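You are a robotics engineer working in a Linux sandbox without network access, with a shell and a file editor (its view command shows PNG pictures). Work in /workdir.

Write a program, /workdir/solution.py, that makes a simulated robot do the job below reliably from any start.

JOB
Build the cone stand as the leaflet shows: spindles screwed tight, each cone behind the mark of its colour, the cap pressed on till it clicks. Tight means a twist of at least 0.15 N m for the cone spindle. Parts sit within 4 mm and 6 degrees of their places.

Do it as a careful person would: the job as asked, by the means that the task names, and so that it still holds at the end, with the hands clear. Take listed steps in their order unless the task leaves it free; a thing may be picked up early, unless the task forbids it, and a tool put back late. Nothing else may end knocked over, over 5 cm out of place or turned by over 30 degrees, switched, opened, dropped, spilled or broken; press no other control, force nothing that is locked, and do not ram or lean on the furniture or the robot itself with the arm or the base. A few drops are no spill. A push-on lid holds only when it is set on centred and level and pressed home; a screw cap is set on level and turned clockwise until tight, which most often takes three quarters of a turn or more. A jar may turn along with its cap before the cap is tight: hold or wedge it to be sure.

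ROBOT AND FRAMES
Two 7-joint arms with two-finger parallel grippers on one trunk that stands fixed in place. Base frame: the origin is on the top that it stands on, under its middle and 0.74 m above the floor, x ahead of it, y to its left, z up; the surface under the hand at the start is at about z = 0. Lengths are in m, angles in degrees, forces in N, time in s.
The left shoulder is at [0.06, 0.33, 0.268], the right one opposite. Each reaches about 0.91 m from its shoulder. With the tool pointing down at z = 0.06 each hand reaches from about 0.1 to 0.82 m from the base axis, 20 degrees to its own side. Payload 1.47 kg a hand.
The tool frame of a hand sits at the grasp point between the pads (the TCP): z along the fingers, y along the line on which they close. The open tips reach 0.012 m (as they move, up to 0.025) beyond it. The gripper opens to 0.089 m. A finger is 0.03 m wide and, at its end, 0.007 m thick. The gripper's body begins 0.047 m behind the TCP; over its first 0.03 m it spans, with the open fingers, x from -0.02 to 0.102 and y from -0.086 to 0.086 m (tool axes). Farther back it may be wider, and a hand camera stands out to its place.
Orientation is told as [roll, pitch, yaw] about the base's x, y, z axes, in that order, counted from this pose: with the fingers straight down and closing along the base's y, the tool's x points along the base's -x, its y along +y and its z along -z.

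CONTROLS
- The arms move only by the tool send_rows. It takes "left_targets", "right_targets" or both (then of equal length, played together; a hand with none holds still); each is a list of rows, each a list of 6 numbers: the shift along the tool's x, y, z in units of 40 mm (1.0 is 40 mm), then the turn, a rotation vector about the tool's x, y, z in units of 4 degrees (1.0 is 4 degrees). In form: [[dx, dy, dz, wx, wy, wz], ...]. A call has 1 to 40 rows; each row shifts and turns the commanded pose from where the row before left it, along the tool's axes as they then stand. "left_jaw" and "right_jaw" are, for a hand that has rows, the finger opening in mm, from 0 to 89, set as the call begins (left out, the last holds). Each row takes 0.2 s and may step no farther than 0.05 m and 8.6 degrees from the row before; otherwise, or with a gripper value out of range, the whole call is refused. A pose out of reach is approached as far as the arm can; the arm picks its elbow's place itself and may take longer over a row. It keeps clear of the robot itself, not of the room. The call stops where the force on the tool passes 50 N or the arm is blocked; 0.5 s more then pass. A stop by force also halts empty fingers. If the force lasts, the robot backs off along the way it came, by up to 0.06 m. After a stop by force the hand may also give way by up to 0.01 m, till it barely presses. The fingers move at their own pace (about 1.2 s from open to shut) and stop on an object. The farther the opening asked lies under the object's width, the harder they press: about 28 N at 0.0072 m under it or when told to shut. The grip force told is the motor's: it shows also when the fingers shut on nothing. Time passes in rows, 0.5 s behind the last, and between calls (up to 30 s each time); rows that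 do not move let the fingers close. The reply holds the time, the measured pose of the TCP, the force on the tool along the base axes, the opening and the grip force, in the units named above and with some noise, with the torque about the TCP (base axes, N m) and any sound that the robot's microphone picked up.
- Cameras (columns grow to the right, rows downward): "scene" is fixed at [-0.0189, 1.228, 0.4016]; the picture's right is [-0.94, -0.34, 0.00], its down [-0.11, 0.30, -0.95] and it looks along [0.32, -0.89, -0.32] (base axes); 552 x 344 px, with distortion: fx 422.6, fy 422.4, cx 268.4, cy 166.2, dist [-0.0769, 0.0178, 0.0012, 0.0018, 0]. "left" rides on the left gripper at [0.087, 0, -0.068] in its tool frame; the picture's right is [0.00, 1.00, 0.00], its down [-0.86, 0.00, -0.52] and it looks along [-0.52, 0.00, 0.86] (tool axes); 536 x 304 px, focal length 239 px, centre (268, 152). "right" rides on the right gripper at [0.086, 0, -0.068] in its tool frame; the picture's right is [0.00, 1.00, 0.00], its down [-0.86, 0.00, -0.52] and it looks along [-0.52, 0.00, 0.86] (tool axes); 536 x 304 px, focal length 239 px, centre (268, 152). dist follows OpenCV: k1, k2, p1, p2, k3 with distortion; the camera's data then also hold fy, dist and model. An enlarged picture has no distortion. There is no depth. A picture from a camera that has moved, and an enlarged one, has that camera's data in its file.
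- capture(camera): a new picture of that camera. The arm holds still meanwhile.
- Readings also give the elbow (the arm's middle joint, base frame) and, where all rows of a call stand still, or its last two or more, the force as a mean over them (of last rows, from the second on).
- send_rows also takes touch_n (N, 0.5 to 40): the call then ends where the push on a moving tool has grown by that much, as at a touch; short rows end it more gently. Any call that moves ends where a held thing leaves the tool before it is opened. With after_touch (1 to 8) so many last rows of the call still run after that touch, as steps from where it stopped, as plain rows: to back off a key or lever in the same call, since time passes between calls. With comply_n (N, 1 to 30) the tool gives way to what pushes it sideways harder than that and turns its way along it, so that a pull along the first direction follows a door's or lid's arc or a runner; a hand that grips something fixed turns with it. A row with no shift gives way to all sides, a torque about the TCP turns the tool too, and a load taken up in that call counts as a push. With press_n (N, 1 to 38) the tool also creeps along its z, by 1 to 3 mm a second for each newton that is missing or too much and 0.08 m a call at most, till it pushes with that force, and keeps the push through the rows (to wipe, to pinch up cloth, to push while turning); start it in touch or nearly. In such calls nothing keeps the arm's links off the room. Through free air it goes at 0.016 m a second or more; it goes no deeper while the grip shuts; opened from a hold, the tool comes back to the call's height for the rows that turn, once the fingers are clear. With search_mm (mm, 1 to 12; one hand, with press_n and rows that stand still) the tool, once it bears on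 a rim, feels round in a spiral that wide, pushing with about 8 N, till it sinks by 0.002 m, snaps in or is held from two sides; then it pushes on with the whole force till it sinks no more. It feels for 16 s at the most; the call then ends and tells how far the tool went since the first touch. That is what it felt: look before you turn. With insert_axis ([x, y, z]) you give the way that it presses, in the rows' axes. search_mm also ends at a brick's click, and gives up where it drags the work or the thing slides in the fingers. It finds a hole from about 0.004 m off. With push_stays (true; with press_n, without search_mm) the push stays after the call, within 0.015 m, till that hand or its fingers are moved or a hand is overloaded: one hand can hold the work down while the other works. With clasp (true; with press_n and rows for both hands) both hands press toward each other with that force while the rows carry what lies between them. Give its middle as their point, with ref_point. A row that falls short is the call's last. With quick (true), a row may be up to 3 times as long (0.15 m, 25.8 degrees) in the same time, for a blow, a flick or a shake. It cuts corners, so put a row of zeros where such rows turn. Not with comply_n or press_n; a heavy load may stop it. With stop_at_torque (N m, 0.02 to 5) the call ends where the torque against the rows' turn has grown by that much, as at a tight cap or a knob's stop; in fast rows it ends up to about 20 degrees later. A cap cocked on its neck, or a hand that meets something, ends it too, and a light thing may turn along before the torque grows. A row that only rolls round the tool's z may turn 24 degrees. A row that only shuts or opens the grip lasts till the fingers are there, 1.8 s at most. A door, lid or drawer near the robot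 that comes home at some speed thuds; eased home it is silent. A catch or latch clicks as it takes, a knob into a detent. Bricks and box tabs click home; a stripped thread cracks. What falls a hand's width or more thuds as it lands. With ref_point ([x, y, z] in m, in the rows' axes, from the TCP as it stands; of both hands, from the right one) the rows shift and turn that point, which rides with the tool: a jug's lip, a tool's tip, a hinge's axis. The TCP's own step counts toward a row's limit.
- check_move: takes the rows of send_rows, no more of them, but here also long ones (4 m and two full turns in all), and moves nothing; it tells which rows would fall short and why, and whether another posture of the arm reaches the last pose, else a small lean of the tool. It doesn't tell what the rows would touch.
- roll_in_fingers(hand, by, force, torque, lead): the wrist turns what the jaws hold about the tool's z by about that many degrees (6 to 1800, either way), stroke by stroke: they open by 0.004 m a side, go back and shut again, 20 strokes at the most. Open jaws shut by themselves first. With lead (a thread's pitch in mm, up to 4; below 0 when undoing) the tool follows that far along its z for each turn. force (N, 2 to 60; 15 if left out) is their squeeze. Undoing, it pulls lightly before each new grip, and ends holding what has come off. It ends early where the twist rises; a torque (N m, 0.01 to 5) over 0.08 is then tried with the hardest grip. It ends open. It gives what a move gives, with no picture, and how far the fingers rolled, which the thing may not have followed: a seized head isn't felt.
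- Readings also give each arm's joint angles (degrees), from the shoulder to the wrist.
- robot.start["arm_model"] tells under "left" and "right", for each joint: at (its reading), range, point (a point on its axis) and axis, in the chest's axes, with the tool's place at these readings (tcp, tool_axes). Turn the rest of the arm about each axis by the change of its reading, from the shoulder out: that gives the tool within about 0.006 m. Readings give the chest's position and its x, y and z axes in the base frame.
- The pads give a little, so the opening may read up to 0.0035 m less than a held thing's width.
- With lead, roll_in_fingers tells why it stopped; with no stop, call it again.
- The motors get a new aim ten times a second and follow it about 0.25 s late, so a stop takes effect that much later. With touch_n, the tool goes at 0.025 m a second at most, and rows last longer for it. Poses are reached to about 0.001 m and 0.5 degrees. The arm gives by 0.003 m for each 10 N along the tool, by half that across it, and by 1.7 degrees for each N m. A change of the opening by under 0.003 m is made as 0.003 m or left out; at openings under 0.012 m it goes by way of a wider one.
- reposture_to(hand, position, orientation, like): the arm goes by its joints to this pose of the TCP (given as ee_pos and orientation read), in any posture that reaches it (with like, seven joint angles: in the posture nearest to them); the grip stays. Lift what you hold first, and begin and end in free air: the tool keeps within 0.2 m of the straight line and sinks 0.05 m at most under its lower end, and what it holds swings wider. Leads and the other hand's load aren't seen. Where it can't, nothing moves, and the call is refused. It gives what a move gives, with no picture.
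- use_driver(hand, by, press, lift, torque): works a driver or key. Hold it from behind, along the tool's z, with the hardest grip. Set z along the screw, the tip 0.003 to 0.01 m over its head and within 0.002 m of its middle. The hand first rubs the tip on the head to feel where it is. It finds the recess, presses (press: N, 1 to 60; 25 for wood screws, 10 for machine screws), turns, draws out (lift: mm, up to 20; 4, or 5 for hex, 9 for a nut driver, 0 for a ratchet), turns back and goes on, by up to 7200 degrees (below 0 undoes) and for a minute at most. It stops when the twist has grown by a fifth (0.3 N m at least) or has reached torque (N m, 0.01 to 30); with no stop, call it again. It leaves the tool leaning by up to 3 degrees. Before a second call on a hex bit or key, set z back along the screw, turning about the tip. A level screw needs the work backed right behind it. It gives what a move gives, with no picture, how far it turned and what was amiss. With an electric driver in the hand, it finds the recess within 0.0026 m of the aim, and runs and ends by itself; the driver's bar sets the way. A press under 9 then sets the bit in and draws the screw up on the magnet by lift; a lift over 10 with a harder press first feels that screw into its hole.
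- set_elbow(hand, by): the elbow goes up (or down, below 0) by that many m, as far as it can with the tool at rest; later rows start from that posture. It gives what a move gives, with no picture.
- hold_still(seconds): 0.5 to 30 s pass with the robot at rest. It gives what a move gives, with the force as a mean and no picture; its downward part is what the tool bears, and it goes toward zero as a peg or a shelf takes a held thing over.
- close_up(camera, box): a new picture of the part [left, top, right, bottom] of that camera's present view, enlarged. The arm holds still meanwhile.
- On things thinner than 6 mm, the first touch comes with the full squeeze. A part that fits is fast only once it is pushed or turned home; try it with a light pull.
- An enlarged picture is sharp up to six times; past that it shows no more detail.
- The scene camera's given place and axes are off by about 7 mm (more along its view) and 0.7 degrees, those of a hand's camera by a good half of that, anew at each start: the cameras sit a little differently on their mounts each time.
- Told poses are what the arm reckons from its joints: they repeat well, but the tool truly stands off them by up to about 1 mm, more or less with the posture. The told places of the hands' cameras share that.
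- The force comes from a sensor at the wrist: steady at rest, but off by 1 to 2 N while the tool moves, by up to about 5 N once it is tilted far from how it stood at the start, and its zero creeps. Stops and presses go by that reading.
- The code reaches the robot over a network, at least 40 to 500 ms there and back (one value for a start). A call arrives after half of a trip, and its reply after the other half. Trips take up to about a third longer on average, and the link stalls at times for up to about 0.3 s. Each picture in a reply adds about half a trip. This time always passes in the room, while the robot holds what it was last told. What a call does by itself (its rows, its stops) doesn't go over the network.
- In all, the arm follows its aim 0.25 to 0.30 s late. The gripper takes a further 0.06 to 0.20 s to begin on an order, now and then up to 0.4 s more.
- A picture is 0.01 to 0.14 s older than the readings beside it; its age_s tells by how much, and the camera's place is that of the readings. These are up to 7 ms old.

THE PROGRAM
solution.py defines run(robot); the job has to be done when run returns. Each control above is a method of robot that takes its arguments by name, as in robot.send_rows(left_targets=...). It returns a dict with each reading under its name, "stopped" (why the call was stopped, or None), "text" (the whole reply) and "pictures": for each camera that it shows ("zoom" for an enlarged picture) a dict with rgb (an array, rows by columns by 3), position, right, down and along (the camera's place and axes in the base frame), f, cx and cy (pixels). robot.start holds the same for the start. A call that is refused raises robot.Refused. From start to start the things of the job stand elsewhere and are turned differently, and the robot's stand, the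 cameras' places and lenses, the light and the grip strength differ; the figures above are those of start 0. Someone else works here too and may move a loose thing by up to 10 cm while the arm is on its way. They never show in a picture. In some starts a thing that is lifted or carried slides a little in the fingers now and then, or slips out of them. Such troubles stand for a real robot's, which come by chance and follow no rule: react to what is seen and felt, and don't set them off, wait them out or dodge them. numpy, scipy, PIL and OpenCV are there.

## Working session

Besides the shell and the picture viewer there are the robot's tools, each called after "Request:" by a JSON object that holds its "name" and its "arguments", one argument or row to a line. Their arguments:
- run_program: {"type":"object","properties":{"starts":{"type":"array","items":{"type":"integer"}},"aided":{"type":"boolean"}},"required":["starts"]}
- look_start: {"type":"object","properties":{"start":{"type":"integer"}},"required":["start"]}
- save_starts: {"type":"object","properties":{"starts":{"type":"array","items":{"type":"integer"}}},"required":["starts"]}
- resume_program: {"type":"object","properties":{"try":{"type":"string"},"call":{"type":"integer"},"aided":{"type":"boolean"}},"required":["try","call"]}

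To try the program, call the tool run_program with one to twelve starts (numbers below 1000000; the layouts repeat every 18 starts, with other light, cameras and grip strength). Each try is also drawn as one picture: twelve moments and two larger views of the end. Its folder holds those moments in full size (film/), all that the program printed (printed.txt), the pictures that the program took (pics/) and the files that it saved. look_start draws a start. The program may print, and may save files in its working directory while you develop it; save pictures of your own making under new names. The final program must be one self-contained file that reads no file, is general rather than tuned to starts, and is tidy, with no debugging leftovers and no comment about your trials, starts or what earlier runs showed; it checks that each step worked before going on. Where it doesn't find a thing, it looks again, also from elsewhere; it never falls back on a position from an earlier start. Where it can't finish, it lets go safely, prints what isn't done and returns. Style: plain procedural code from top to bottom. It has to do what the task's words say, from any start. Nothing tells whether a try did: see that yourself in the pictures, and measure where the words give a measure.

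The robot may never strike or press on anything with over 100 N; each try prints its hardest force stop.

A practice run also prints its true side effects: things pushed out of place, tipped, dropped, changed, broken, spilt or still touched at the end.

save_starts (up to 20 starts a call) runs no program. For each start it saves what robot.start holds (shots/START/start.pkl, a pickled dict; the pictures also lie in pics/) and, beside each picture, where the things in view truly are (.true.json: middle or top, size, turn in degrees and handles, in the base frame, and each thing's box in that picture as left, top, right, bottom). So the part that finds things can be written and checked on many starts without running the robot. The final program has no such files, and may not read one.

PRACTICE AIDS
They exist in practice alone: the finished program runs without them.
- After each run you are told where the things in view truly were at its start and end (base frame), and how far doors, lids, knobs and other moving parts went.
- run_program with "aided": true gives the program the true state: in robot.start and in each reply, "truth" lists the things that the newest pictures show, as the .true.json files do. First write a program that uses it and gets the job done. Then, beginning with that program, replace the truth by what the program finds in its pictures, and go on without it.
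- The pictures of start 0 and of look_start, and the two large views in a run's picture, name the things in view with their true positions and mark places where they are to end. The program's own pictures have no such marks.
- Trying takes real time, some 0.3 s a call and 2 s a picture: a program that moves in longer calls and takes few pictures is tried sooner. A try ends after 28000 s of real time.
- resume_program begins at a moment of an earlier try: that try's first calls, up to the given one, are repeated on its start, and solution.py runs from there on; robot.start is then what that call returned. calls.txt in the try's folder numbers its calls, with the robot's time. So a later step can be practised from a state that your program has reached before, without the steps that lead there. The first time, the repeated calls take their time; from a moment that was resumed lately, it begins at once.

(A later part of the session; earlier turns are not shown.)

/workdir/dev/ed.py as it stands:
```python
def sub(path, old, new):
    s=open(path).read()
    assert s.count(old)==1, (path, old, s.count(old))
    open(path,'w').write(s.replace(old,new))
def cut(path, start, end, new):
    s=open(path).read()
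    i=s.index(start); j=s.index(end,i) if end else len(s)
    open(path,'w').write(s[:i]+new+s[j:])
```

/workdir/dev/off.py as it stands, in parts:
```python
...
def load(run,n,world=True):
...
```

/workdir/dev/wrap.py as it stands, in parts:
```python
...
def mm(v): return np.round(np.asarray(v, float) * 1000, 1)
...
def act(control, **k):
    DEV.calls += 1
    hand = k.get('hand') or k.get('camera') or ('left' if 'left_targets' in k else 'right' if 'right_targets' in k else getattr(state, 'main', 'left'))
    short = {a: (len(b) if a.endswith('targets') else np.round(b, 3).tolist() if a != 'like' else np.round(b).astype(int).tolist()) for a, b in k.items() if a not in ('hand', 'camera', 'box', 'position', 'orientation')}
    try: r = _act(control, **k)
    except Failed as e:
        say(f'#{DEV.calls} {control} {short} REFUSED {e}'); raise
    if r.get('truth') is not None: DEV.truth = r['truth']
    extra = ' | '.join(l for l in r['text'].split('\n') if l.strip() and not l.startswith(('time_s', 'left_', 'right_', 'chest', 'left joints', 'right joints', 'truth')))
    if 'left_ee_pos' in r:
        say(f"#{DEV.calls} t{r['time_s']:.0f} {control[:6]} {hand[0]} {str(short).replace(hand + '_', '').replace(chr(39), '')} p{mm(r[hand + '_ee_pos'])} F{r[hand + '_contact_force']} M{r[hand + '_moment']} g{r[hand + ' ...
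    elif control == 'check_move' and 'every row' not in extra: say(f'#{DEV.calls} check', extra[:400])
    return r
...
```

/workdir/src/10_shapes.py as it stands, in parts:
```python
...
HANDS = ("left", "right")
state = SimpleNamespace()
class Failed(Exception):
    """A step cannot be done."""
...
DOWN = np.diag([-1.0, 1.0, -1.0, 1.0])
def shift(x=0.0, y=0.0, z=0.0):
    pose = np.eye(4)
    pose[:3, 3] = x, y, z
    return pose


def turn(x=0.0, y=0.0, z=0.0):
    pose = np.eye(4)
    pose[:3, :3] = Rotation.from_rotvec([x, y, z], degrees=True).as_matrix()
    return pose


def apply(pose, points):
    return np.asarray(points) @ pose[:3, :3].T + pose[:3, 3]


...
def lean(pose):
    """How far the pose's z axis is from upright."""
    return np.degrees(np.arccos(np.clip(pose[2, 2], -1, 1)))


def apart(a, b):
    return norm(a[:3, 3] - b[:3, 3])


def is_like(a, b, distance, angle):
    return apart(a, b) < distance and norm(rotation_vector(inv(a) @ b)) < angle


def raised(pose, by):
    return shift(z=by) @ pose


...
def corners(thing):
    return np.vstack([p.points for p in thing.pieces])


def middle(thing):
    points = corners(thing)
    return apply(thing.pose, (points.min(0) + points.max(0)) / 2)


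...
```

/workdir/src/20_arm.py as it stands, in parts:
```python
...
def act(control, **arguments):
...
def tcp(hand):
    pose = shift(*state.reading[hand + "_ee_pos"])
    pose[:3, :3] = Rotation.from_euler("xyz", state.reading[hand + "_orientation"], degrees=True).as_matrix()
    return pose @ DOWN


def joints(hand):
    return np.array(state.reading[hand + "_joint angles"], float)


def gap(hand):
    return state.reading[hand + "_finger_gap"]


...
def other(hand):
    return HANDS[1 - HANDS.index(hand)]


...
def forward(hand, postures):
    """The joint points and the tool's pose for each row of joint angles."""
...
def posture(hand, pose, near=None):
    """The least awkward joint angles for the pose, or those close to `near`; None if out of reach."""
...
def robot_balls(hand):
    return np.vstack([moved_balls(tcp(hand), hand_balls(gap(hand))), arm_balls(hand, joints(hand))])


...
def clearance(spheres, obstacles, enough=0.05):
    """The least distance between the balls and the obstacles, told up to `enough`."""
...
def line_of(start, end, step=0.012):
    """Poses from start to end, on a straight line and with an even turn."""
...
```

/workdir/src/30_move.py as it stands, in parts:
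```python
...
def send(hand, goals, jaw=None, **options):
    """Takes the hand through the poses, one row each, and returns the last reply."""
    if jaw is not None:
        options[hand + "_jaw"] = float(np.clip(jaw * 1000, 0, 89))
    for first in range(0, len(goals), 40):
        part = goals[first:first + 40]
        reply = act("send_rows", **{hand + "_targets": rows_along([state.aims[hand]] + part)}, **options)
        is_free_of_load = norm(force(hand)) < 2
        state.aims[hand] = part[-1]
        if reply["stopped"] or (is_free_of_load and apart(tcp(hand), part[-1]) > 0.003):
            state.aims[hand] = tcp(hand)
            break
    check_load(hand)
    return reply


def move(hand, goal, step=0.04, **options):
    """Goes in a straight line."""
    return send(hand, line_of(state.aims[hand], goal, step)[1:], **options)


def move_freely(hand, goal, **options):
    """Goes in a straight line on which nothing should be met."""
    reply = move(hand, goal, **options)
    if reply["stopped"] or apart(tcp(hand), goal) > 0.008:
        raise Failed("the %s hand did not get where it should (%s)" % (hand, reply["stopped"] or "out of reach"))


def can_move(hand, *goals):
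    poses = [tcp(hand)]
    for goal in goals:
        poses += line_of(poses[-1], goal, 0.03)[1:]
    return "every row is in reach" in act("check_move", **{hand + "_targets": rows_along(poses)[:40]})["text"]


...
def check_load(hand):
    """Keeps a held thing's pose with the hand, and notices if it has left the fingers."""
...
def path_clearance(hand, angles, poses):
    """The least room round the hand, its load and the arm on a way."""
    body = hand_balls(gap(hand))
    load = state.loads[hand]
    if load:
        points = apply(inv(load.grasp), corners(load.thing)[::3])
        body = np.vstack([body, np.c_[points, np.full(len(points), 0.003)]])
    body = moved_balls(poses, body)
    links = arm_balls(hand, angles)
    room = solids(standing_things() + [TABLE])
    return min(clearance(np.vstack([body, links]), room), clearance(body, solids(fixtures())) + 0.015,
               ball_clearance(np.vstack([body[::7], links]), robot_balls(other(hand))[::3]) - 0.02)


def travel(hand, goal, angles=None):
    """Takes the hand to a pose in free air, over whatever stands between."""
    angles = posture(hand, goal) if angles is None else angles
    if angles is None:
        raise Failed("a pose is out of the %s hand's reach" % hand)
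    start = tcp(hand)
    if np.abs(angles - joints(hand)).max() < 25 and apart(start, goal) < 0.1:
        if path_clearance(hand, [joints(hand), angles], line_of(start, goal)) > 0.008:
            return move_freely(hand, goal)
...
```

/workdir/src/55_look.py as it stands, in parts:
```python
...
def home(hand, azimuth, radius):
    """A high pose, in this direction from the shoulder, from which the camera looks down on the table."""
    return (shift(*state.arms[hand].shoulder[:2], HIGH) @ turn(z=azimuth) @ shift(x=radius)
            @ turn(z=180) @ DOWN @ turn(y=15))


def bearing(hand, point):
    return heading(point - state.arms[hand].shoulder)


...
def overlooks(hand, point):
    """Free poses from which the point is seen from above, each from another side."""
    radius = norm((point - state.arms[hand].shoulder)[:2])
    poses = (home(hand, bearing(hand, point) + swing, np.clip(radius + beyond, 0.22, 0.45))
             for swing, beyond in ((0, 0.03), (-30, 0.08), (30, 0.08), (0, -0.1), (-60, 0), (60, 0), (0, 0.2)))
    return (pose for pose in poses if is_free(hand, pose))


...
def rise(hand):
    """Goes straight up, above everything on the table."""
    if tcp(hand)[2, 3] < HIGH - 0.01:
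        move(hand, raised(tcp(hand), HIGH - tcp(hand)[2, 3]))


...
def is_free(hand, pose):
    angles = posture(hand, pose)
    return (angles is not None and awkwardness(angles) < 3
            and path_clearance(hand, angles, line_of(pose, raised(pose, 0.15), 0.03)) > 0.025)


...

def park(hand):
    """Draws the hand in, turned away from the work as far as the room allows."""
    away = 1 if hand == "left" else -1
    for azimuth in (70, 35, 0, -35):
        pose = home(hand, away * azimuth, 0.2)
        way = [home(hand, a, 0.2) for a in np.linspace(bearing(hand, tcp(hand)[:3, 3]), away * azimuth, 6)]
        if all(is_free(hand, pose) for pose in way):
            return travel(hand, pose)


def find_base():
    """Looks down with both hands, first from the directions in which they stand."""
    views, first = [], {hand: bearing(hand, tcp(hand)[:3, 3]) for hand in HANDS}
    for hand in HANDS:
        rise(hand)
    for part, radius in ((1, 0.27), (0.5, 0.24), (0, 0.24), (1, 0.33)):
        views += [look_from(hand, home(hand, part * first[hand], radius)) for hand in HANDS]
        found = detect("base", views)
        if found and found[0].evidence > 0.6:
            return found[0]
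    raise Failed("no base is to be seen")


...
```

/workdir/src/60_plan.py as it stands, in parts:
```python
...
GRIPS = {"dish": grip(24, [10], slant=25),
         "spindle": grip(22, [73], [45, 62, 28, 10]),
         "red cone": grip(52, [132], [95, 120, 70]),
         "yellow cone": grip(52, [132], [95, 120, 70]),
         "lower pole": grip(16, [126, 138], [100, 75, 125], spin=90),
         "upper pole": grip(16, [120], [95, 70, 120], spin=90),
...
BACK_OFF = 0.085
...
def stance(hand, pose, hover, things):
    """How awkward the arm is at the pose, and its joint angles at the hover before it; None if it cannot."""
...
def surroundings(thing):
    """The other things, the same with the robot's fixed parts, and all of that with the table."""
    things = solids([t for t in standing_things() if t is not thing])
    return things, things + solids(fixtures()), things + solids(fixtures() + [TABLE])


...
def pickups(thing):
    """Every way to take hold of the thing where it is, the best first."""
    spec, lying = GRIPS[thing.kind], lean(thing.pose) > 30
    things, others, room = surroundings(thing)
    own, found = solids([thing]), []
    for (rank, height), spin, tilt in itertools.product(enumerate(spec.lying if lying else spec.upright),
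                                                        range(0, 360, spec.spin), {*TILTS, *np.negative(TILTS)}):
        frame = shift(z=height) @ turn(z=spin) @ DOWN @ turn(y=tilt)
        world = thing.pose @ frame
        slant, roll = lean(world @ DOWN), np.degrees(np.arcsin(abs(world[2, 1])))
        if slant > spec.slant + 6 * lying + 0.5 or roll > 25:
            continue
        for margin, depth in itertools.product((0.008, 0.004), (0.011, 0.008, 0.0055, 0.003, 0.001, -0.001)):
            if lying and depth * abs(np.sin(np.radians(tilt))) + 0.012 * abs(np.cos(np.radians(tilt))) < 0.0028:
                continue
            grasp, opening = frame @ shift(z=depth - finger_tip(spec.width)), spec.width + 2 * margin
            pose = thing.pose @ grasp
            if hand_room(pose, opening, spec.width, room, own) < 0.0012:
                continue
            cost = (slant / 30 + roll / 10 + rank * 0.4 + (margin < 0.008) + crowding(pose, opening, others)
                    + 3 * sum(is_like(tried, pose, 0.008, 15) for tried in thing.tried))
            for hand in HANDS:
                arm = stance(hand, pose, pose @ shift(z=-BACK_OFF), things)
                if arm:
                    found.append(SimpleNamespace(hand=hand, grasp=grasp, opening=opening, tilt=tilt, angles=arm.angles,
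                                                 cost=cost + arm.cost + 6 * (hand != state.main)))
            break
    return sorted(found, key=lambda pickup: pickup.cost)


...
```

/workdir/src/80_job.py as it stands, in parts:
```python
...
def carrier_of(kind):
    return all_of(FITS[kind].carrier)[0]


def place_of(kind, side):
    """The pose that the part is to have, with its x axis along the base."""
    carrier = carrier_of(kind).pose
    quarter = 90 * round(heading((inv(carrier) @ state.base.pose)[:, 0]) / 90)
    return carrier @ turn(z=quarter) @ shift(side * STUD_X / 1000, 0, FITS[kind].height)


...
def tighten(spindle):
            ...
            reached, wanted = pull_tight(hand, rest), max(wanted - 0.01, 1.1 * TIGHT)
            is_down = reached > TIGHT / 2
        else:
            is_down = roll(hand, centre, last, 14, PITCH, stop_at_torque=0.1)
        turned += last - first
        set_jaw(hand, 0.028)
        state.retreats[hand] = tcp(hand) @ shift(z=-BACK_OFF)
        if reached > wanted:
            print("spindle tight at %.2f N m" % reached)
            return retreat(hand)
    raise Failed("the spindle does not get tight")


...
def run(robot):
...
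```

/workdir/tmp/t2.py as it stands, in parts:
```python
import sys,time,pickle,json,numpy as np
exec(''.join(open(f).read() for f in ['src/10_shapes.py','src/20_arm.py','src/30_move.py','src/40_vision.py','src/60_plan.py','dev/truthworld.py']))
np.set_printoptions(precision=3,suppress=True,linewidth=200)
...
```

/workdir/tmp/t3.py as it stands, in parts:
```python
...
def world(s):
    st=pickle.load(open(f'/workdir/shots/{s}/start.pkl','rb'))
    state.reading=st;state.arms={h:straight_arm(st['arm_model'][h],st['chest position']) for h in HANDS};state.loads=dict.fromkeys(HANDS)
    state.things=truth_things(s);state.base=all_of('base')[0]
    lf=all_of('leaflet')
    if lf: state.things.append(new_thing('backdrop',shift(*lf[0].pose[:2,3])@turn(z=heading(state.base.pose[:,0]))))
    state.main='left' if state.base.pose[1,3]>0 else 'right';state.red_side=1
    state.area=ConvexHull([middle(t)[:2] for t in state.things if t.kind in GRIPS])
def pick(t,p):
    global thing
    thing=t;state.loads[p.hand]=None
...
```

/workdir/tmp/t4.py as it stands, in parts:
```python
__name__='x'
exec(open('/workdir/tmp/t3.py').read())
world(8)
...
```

```bash
cd /workdir; python3 - <<'EOF'
exec(open('/workdir/dev/ed.py').read())
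sub('src/30_move.py','robot_balls(other(hand))[::3]) - 0.02)','robot_balls(other(hand))[::3]) + 0.005)')
cut('src/30_move.py','def travel(',None,'''def crossings(hand, goal, angles):
    """Ways to cross over to above the goal, the lowest roomy ones first: where each begins and ends, and how."""
    start, now, narrow = tcp(hand), joints(hand), []
    for height in np.arange(min(start[2, 3], goal[2, 3]), 0.56, 0.025):
        first, last = (raised(pose, max(0, height - pose[2, 3])) for pose in (start, goal))
        ends = now if height <= start[2, 3] else posture(hand, first, now), posture(hand, last, angles)
        if ends[0] is not None and ends[1] is not None:
            way = np.linspace(*ends, int(np.abs(ends[1] - ends[0]).max() / 3) + 2)
            room = path_clearance(hand, way, forward(hand, way)[1])
            if room > 0.03:
                yield first, last, ends[1]
            elif room > 0.012:
                narrow.append((height / 50 - room, (first, last, ends[1])))
    yield from (way for _, way in sorted(narrow, key=lambda pair: pair[0]))


def travel(hand, goal, angles=None):
    """Takes the hand to a pose in free air, over whatever stands between."""
    angles = posture(hand, goal) if angles is None else angles
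    if angles is None:
        raise Failed("a pose is out of the %s hand's reach" % hand)
    if np.abs(angles - joints(hand)).max() < 25 and apart(tcp(hand), goal) < 0.1:
        if path_clearance(hand, [joints(hand), angles], line_of(tcp(hand), goal)) > 0.008:
            return move_freely(hand, goal)
    if tcp(hand)[2, 3] < 0.15 and not can_move(hand, raised(tcp(hand), 0.15)):
        move(hand, tcp(hand) @ shift(z=-0.07), 0.01, touch_n=10)
    for first, last, like in crossings(hand, goal, angles):
        if first[2, 3] > tcp(hand)[2, 3] + 0.002:
            move_freely(hand, first)
        orientation = Rotation.from_matrix((last @ DOWN)[:3, :3]).as_euler("xyz", degrees=True)
        try:
            reply = act("reposture_to", hand=hand, position=last[:3, 3].tolist(),
                        orientation=orientation.tolist(), like=like.tolist())
        except Failed:
            continue
        state.aims[hand] = tcp(hand) if reply["stopped"] else last
        check_load(hand)
        if reply["stopped"]:
            raise Failed("the %s arm was stopped on its way (%s)" % (hand, reply["stopped"]))
        return move_freely(hand, goal)
    raise Failed("no clear way for the %s hand" % hand)


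''')
cut('src/55_look.py','def park(','def find_base','''def park(hand):
    """Draws the hand in and turns it away from the work; the less the room lets it turn, the higher it goes."""
    away = 1 if hand == "left" else -1
    for azimuth, lift in ((70, 0), (35, 0.1), (0, 0.2), (-35, 0.2)):
        way = [home(hand, a, 0.2) for a in np.linspace(bearing(hand, tcp(hand)[:3, 3]), away * azimuth, 6)]
        if all(is_free(hand, pose) for pose in way):
            travel(hand, way[-1])
            return move_freely(hand, raised(way[-1], lift))


''')
sub('src/60_plan.py','''            for hand in HANDS:
                arm = stance(hand, pose, pose @ shift(z=-BACK_OFF), things)
                if arm:
                    found.append(SimpleNamespace(hand=hand, grasp=grasp, opening=opening, tilt=tilt, angles=arm.angles,
                                                 cost=cost + arm.cost + 6 * (hand != state.main)))
''','''            arm = stance(state.main, pose, pose @ shift(z=-BACK_OFF), things)
            if arm:
                found.append(SimpleNamespace(hand=state.main, grasp=grasp, opening=opening, tilt=tilt,
                                             angles=arm.angles, cost=cost + arm.cost))
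''')
sub('src/60_plan.py','''+ 3 * sum(is_like(tried, pose, 0.008, 15) for tried in thing.tried))''',
 '''+ 1.5 * sum(is_like(tried, pose, 0.02, angle) for tried in thing.tried for angle in (15, 50)))''')
EOF
cat > tmp/dry.py <<'EOF'
# kinematic dry run without vision:  dry.py "[layouts]" [seed]
__name__='x'
exec(open('/workdir/tmp/t3.py').read().split('def pick(t,p)')[0])
class Fake:
    class Refused(Exception): pass
    def put(s,h,pose,q):
        r=dict(state.reading);r[h+'_ee_pos']=pose[:3,3].tolist();r[h+'_orientation']=Rotation.from_matrix((pose@DOWN)[:3,:3]).as_euler('xyz',degrees=True).tolist();r[h+'_joint angles']=list(q);r['stopped']=None;r['text']='heard: snap';return r
    def send_rows(s,**k):
        h='left' if 'left_targets' in k else 'right';pose=state.aims[h];q=joints(h)
        for row in k[h+'_targets']:
            pose=pose@shift(*np.array(row[:3])*.04)@turn(*np.array(row[3:])*4)
        q2=posture(h,pose,q)
        if q2 is None: print('      unreachable',mm(pose[:3,3]));pose=tcp(h);q2=q
        r=s.put(h,pose,q2)
        if h+'_jaw' in k: r[h+'_finger_gap']=k[h+'_jaw']/1000 or s.width
        return r
    def reposture_to(s,hand,position,orientation,like):
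        pose=shift(*position);pose[:3,:3]=Rotation.from_euler('xyz',orientation,degrees=True).as_matrix()
        way=np.linspace(joints(hand),like,40);c=path_clearance(hand,way,forward(hand,way)[1])
        if c<.028: print('      narrow',mm(c),mm(position))
        return s.put(hand,pose@DOWN,like)
    def check_move(s,**k): return dict(text='every row is in reach')
    def hold_still(s,**k): return state.reading
take=lambda *a,**k:None
notice_changes=lambda v:False
look_at=lambda *a:None
measure_load=lambda h:True
measure_carrier=lambda *a:None
def settle_in(thing,side):
    thing.pose,thing.carrier,thing.side,thing.lost=place_of(thing.kind,side),carrier_of(thing.kind),side,False;return True
def pull_tight(*a): return .25
_roll=roll
def roll(*a,**k): _roll(*a,**k);return True
_sweep=sweep
def sweep(*a):
    r=_sweep(*a)
    if abs(r)<80: print('      sweep',r)
    return r
def inspect():
    for pose in itertools.islice(overlooks(state.main, middle(state.base)), 3): travel(state.main,pose)
_pick=pick
def pick(t,p):
    state.robot.width=GRIPS[t.kind].width
    if p.cost>3.5 or lean(t.pose)>30: print('   pick',t.kind,'tilt',p.tilt,'cost',round(p.cost,1),p.angles.round())
    _pick(t,p)
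_set_down=set_down
def set_down(h,p): print('   detour',state.loads[h].thing.kind,round(lean(p.goal)),mm(p.goal[:2,3]),round(p.cost,1));_set_down(h,p)
_print=print
def print(*a,**k):
    if 'tight at' not in str(a[0]): _print(*a,**k)
def setup(s):
    st=pickle.load(open(f'/workdir/shots/{s}/start.pkl','rb'));f=Fake();f.start=st;begin(f);world(s)
    for h in HANDS: rise(h)
    idle=other(state.main);travel(idle, home(idle, bearing(idle, tcp(idle)[:3, 3]), 0.2));park(idle)
def shuffle(rng):
    for t in state.things:
        if t.kind in GRIPS and not t.kind.endswith('pole') and rng.random()<.3:
            for _ in range(50):
                a=rng.uniform(0,6.3);old=t.pose;t.pose=shift(*rng.uniform(.04,.1)*np.array([np.cos(a),np.sin(a)]))@old
                pts=apply(t.pose,corners(t))
                if clearance(np.c_[pts,np.zeros(len(pts))],surroundings(t)[1])>.02: break
                t.pose=old
for s in eval(sys.argv[1]):
    t0=time.time();setup(s);print('layout',s,'idle at',mm(tcp(other(state.main))[:3,3]))
    if len(sys.argv)>2: shuffle(np.random.default_rng(int(sys.argv[2])+s*100))
    survey=lambda:None
    begin0,begin=begin,lambda r:None
    run(None);begin=begin0
    print('   end',mm(tcp(state.main)[:3,3]),'time',round(time.time()-t0),flush=True)
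EOF
(python3 tmp/dry.py "[8,0,1,2,3,4,5,6,7]" > tmp/o1.txt 2>&1 & python3 tmp/dry.py "[10,9,11,12,13,14,15,16,17]" > tmp/o2.txt 2>&1; wait); cat tmp/o1.txt tmp/o2.txt | sed -E 's/ +/ /g; s/\[ /[/g' | grep -v "pick spindle" | cut -c1-150
```

```text
layout 8 idle at [128.6 517.9 400. ]
 pick cap tilt -30 cost 3.6 [65. -29. -1. 166. -3. 74. -3.]
 detour cap 0 [149. 88.] 4.2
 detour spindle 94 [182.5 77. ] 5.3
 end [128.6 -517.9 400. ] time 61
layout 0 idle at [128.7 -517.9 400. ]
 end [128.7 517.9 400. ] time 49
layout 1 idle at [128.4 -517.9 400. ]
 end [128.4 517.9 400. ] time 52
layout 2 idle at [128.4 -517.8 400. ]
 end [128.4 518. 400. ] time 46
layout 3 idle at [128.5 -517.8 400. ]
 end [128.5 518. 400. ] time 48
layout 4 idle at [128.5 -517.9 400. ]
 end [128.5 517.9 400. ] time 48
layout 5 idle at [128.3 -517.9 400. ]
 detour spindle 94 [305.3 639.5] 8.6
 end [128.3 517.9 400. ] time 54
layout 6 idle at [128.4 -517.9 400. ]
 detour spindle 0 [250. 706.] 4.3
 end [128.4 517.9 400. ] time 49
layout 7 idle at [128.2 -518.2 400. ]
 detour spindle 94 [170.3 743.2] 5.3
 end [128.2 517.6 400. ] time 54
layout 10 idle at [260. 329.9 600. ]
 detour spindle 94 [442.6 -299.2] 5.7
 end [128.4 -518. 400. ] time 58
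layout 9 idle at [128.3 -517.9 400. ]
 detour spindle 94 [304.8 649.2] 5.7
 end [128.3 517.9 400. ] time 53
layout 11 idle at [128.4 -517.8 400. ]
 end [128.4 518. 400. ] time 48
layout 12 idle at [128.3 -517.8 400. ]
 detour spindle 94 [200.2 734.3] 5.3
 detour spindle 94 [293.4 721.2] 8.0
 end [128.3 518. 400. ] time 65
layout 13 idle at [128.5 -518. 400. ]
 detour spindle 94 [278.8 699.5] 5.3
 detour spindle 94 [272.7 692.8] 11.8
 end [128.5 517.8 400. ] time 64
layout 14 idle at [128.5 -517.8 400. ]
 end [128.5 518. 400. ] time 46
layout 15 idle at [128.5 -517.8 400. ]
 detour spindle 94 [202.5 731. ] 5.3
 end [128.5 518. 400. ] time 48
layout 16 idle at [128.6 -518.1 400. ]
 detour spindle 93 [277.7 690.6] 5.3
 detour spindle 94 [195.9 728. ] 5.3
 end [128.6 517.7 400. ] time 59
layout 17 idle at [128.2 -518. 400. ]
 pick bar tilt -20 cost 4.3 [30. -55. 37. 172. 43. 80. 24.]
 end [128.2 517.8 400. ] time 50
```

```bash
cd /workdir && ls && wc -l src/*.py && cat dev/build.sh && cat dev/post.py
```

```text
dev
pics
runs
shots
solution.py
src
start0
tmp
  187 src/10_shapes.py
  224 src/20_arm.py
  125 src/30_move.py
  222 src/40_vision.py
  124 src/50_find.py
  177 src/55_look.py
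  158 src/60_plan.py
  128 src/70_handle.py
  426 src/80_job.py
 1771 total
#!/bin/bash
# usage: build.sh final | build.sh dev [extra files...]   (RESUME=path for a resumed run)
cd /workdir
if [ "$1" = final ]; then cat src/*.py > solution.py
else shift; { cat src/*.py; echo "RESUME = '$RESUME'"; cat "$@" /dev/null; cat dev/wrap.py; cat dev/post.py 2>/dev/null; } > solution.py; fi
python3 -c "import ast;ast.parse(open('/workdir/solution.py').read())" && wc -l solution.py
EXP = SimpleNamespace(pull=True, undo=True)
def truth_of(name):
    return [(t['centre'], t.get('yaw'), t.get('tilt')) for t in (DEV.truth or []) if t['name'] == name]
_start_thread = start_thread
def start_thread(hand, goal, entry):
    _start_thread(hand, goal, entry)
    if EXP.pull:
        EXP.pull = False
        for k in range(5):
            send(hand, [raised(state.aims[hand], 0.001)])
            say('NOTE pull', mm(state.loads[hand].thing.pose[2, 3]), force(hand))
            if force(hand)[2] < -5: break
        lower(hand, 0.009)
_pull_tight = pull_tight
def pull_tight(hand, rest):
    if not EXP.undo: return _pull_tight(hand, rest)
    for k in range(14):
        take(hand); before = truth_of('cone spindle')
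        send(hand, [state.aims[hand] @ turn(z=3)])
        say('NOTE on', round(heading(tcp(hand)[:, 0]), 1), round(twist(hand) - rest, 2), before)
    EXP.undo = False
    for k in range(14):
        take(hand); before = truth_of('cone spindle')
        send(hand, [state.aims[hand] @ turn(z=-3)])
        say('NOTE off', round(heading(tcp(hand)[:, 0]), 1), round(twist(hand) - rest, 2), before)
    return 0.1
```

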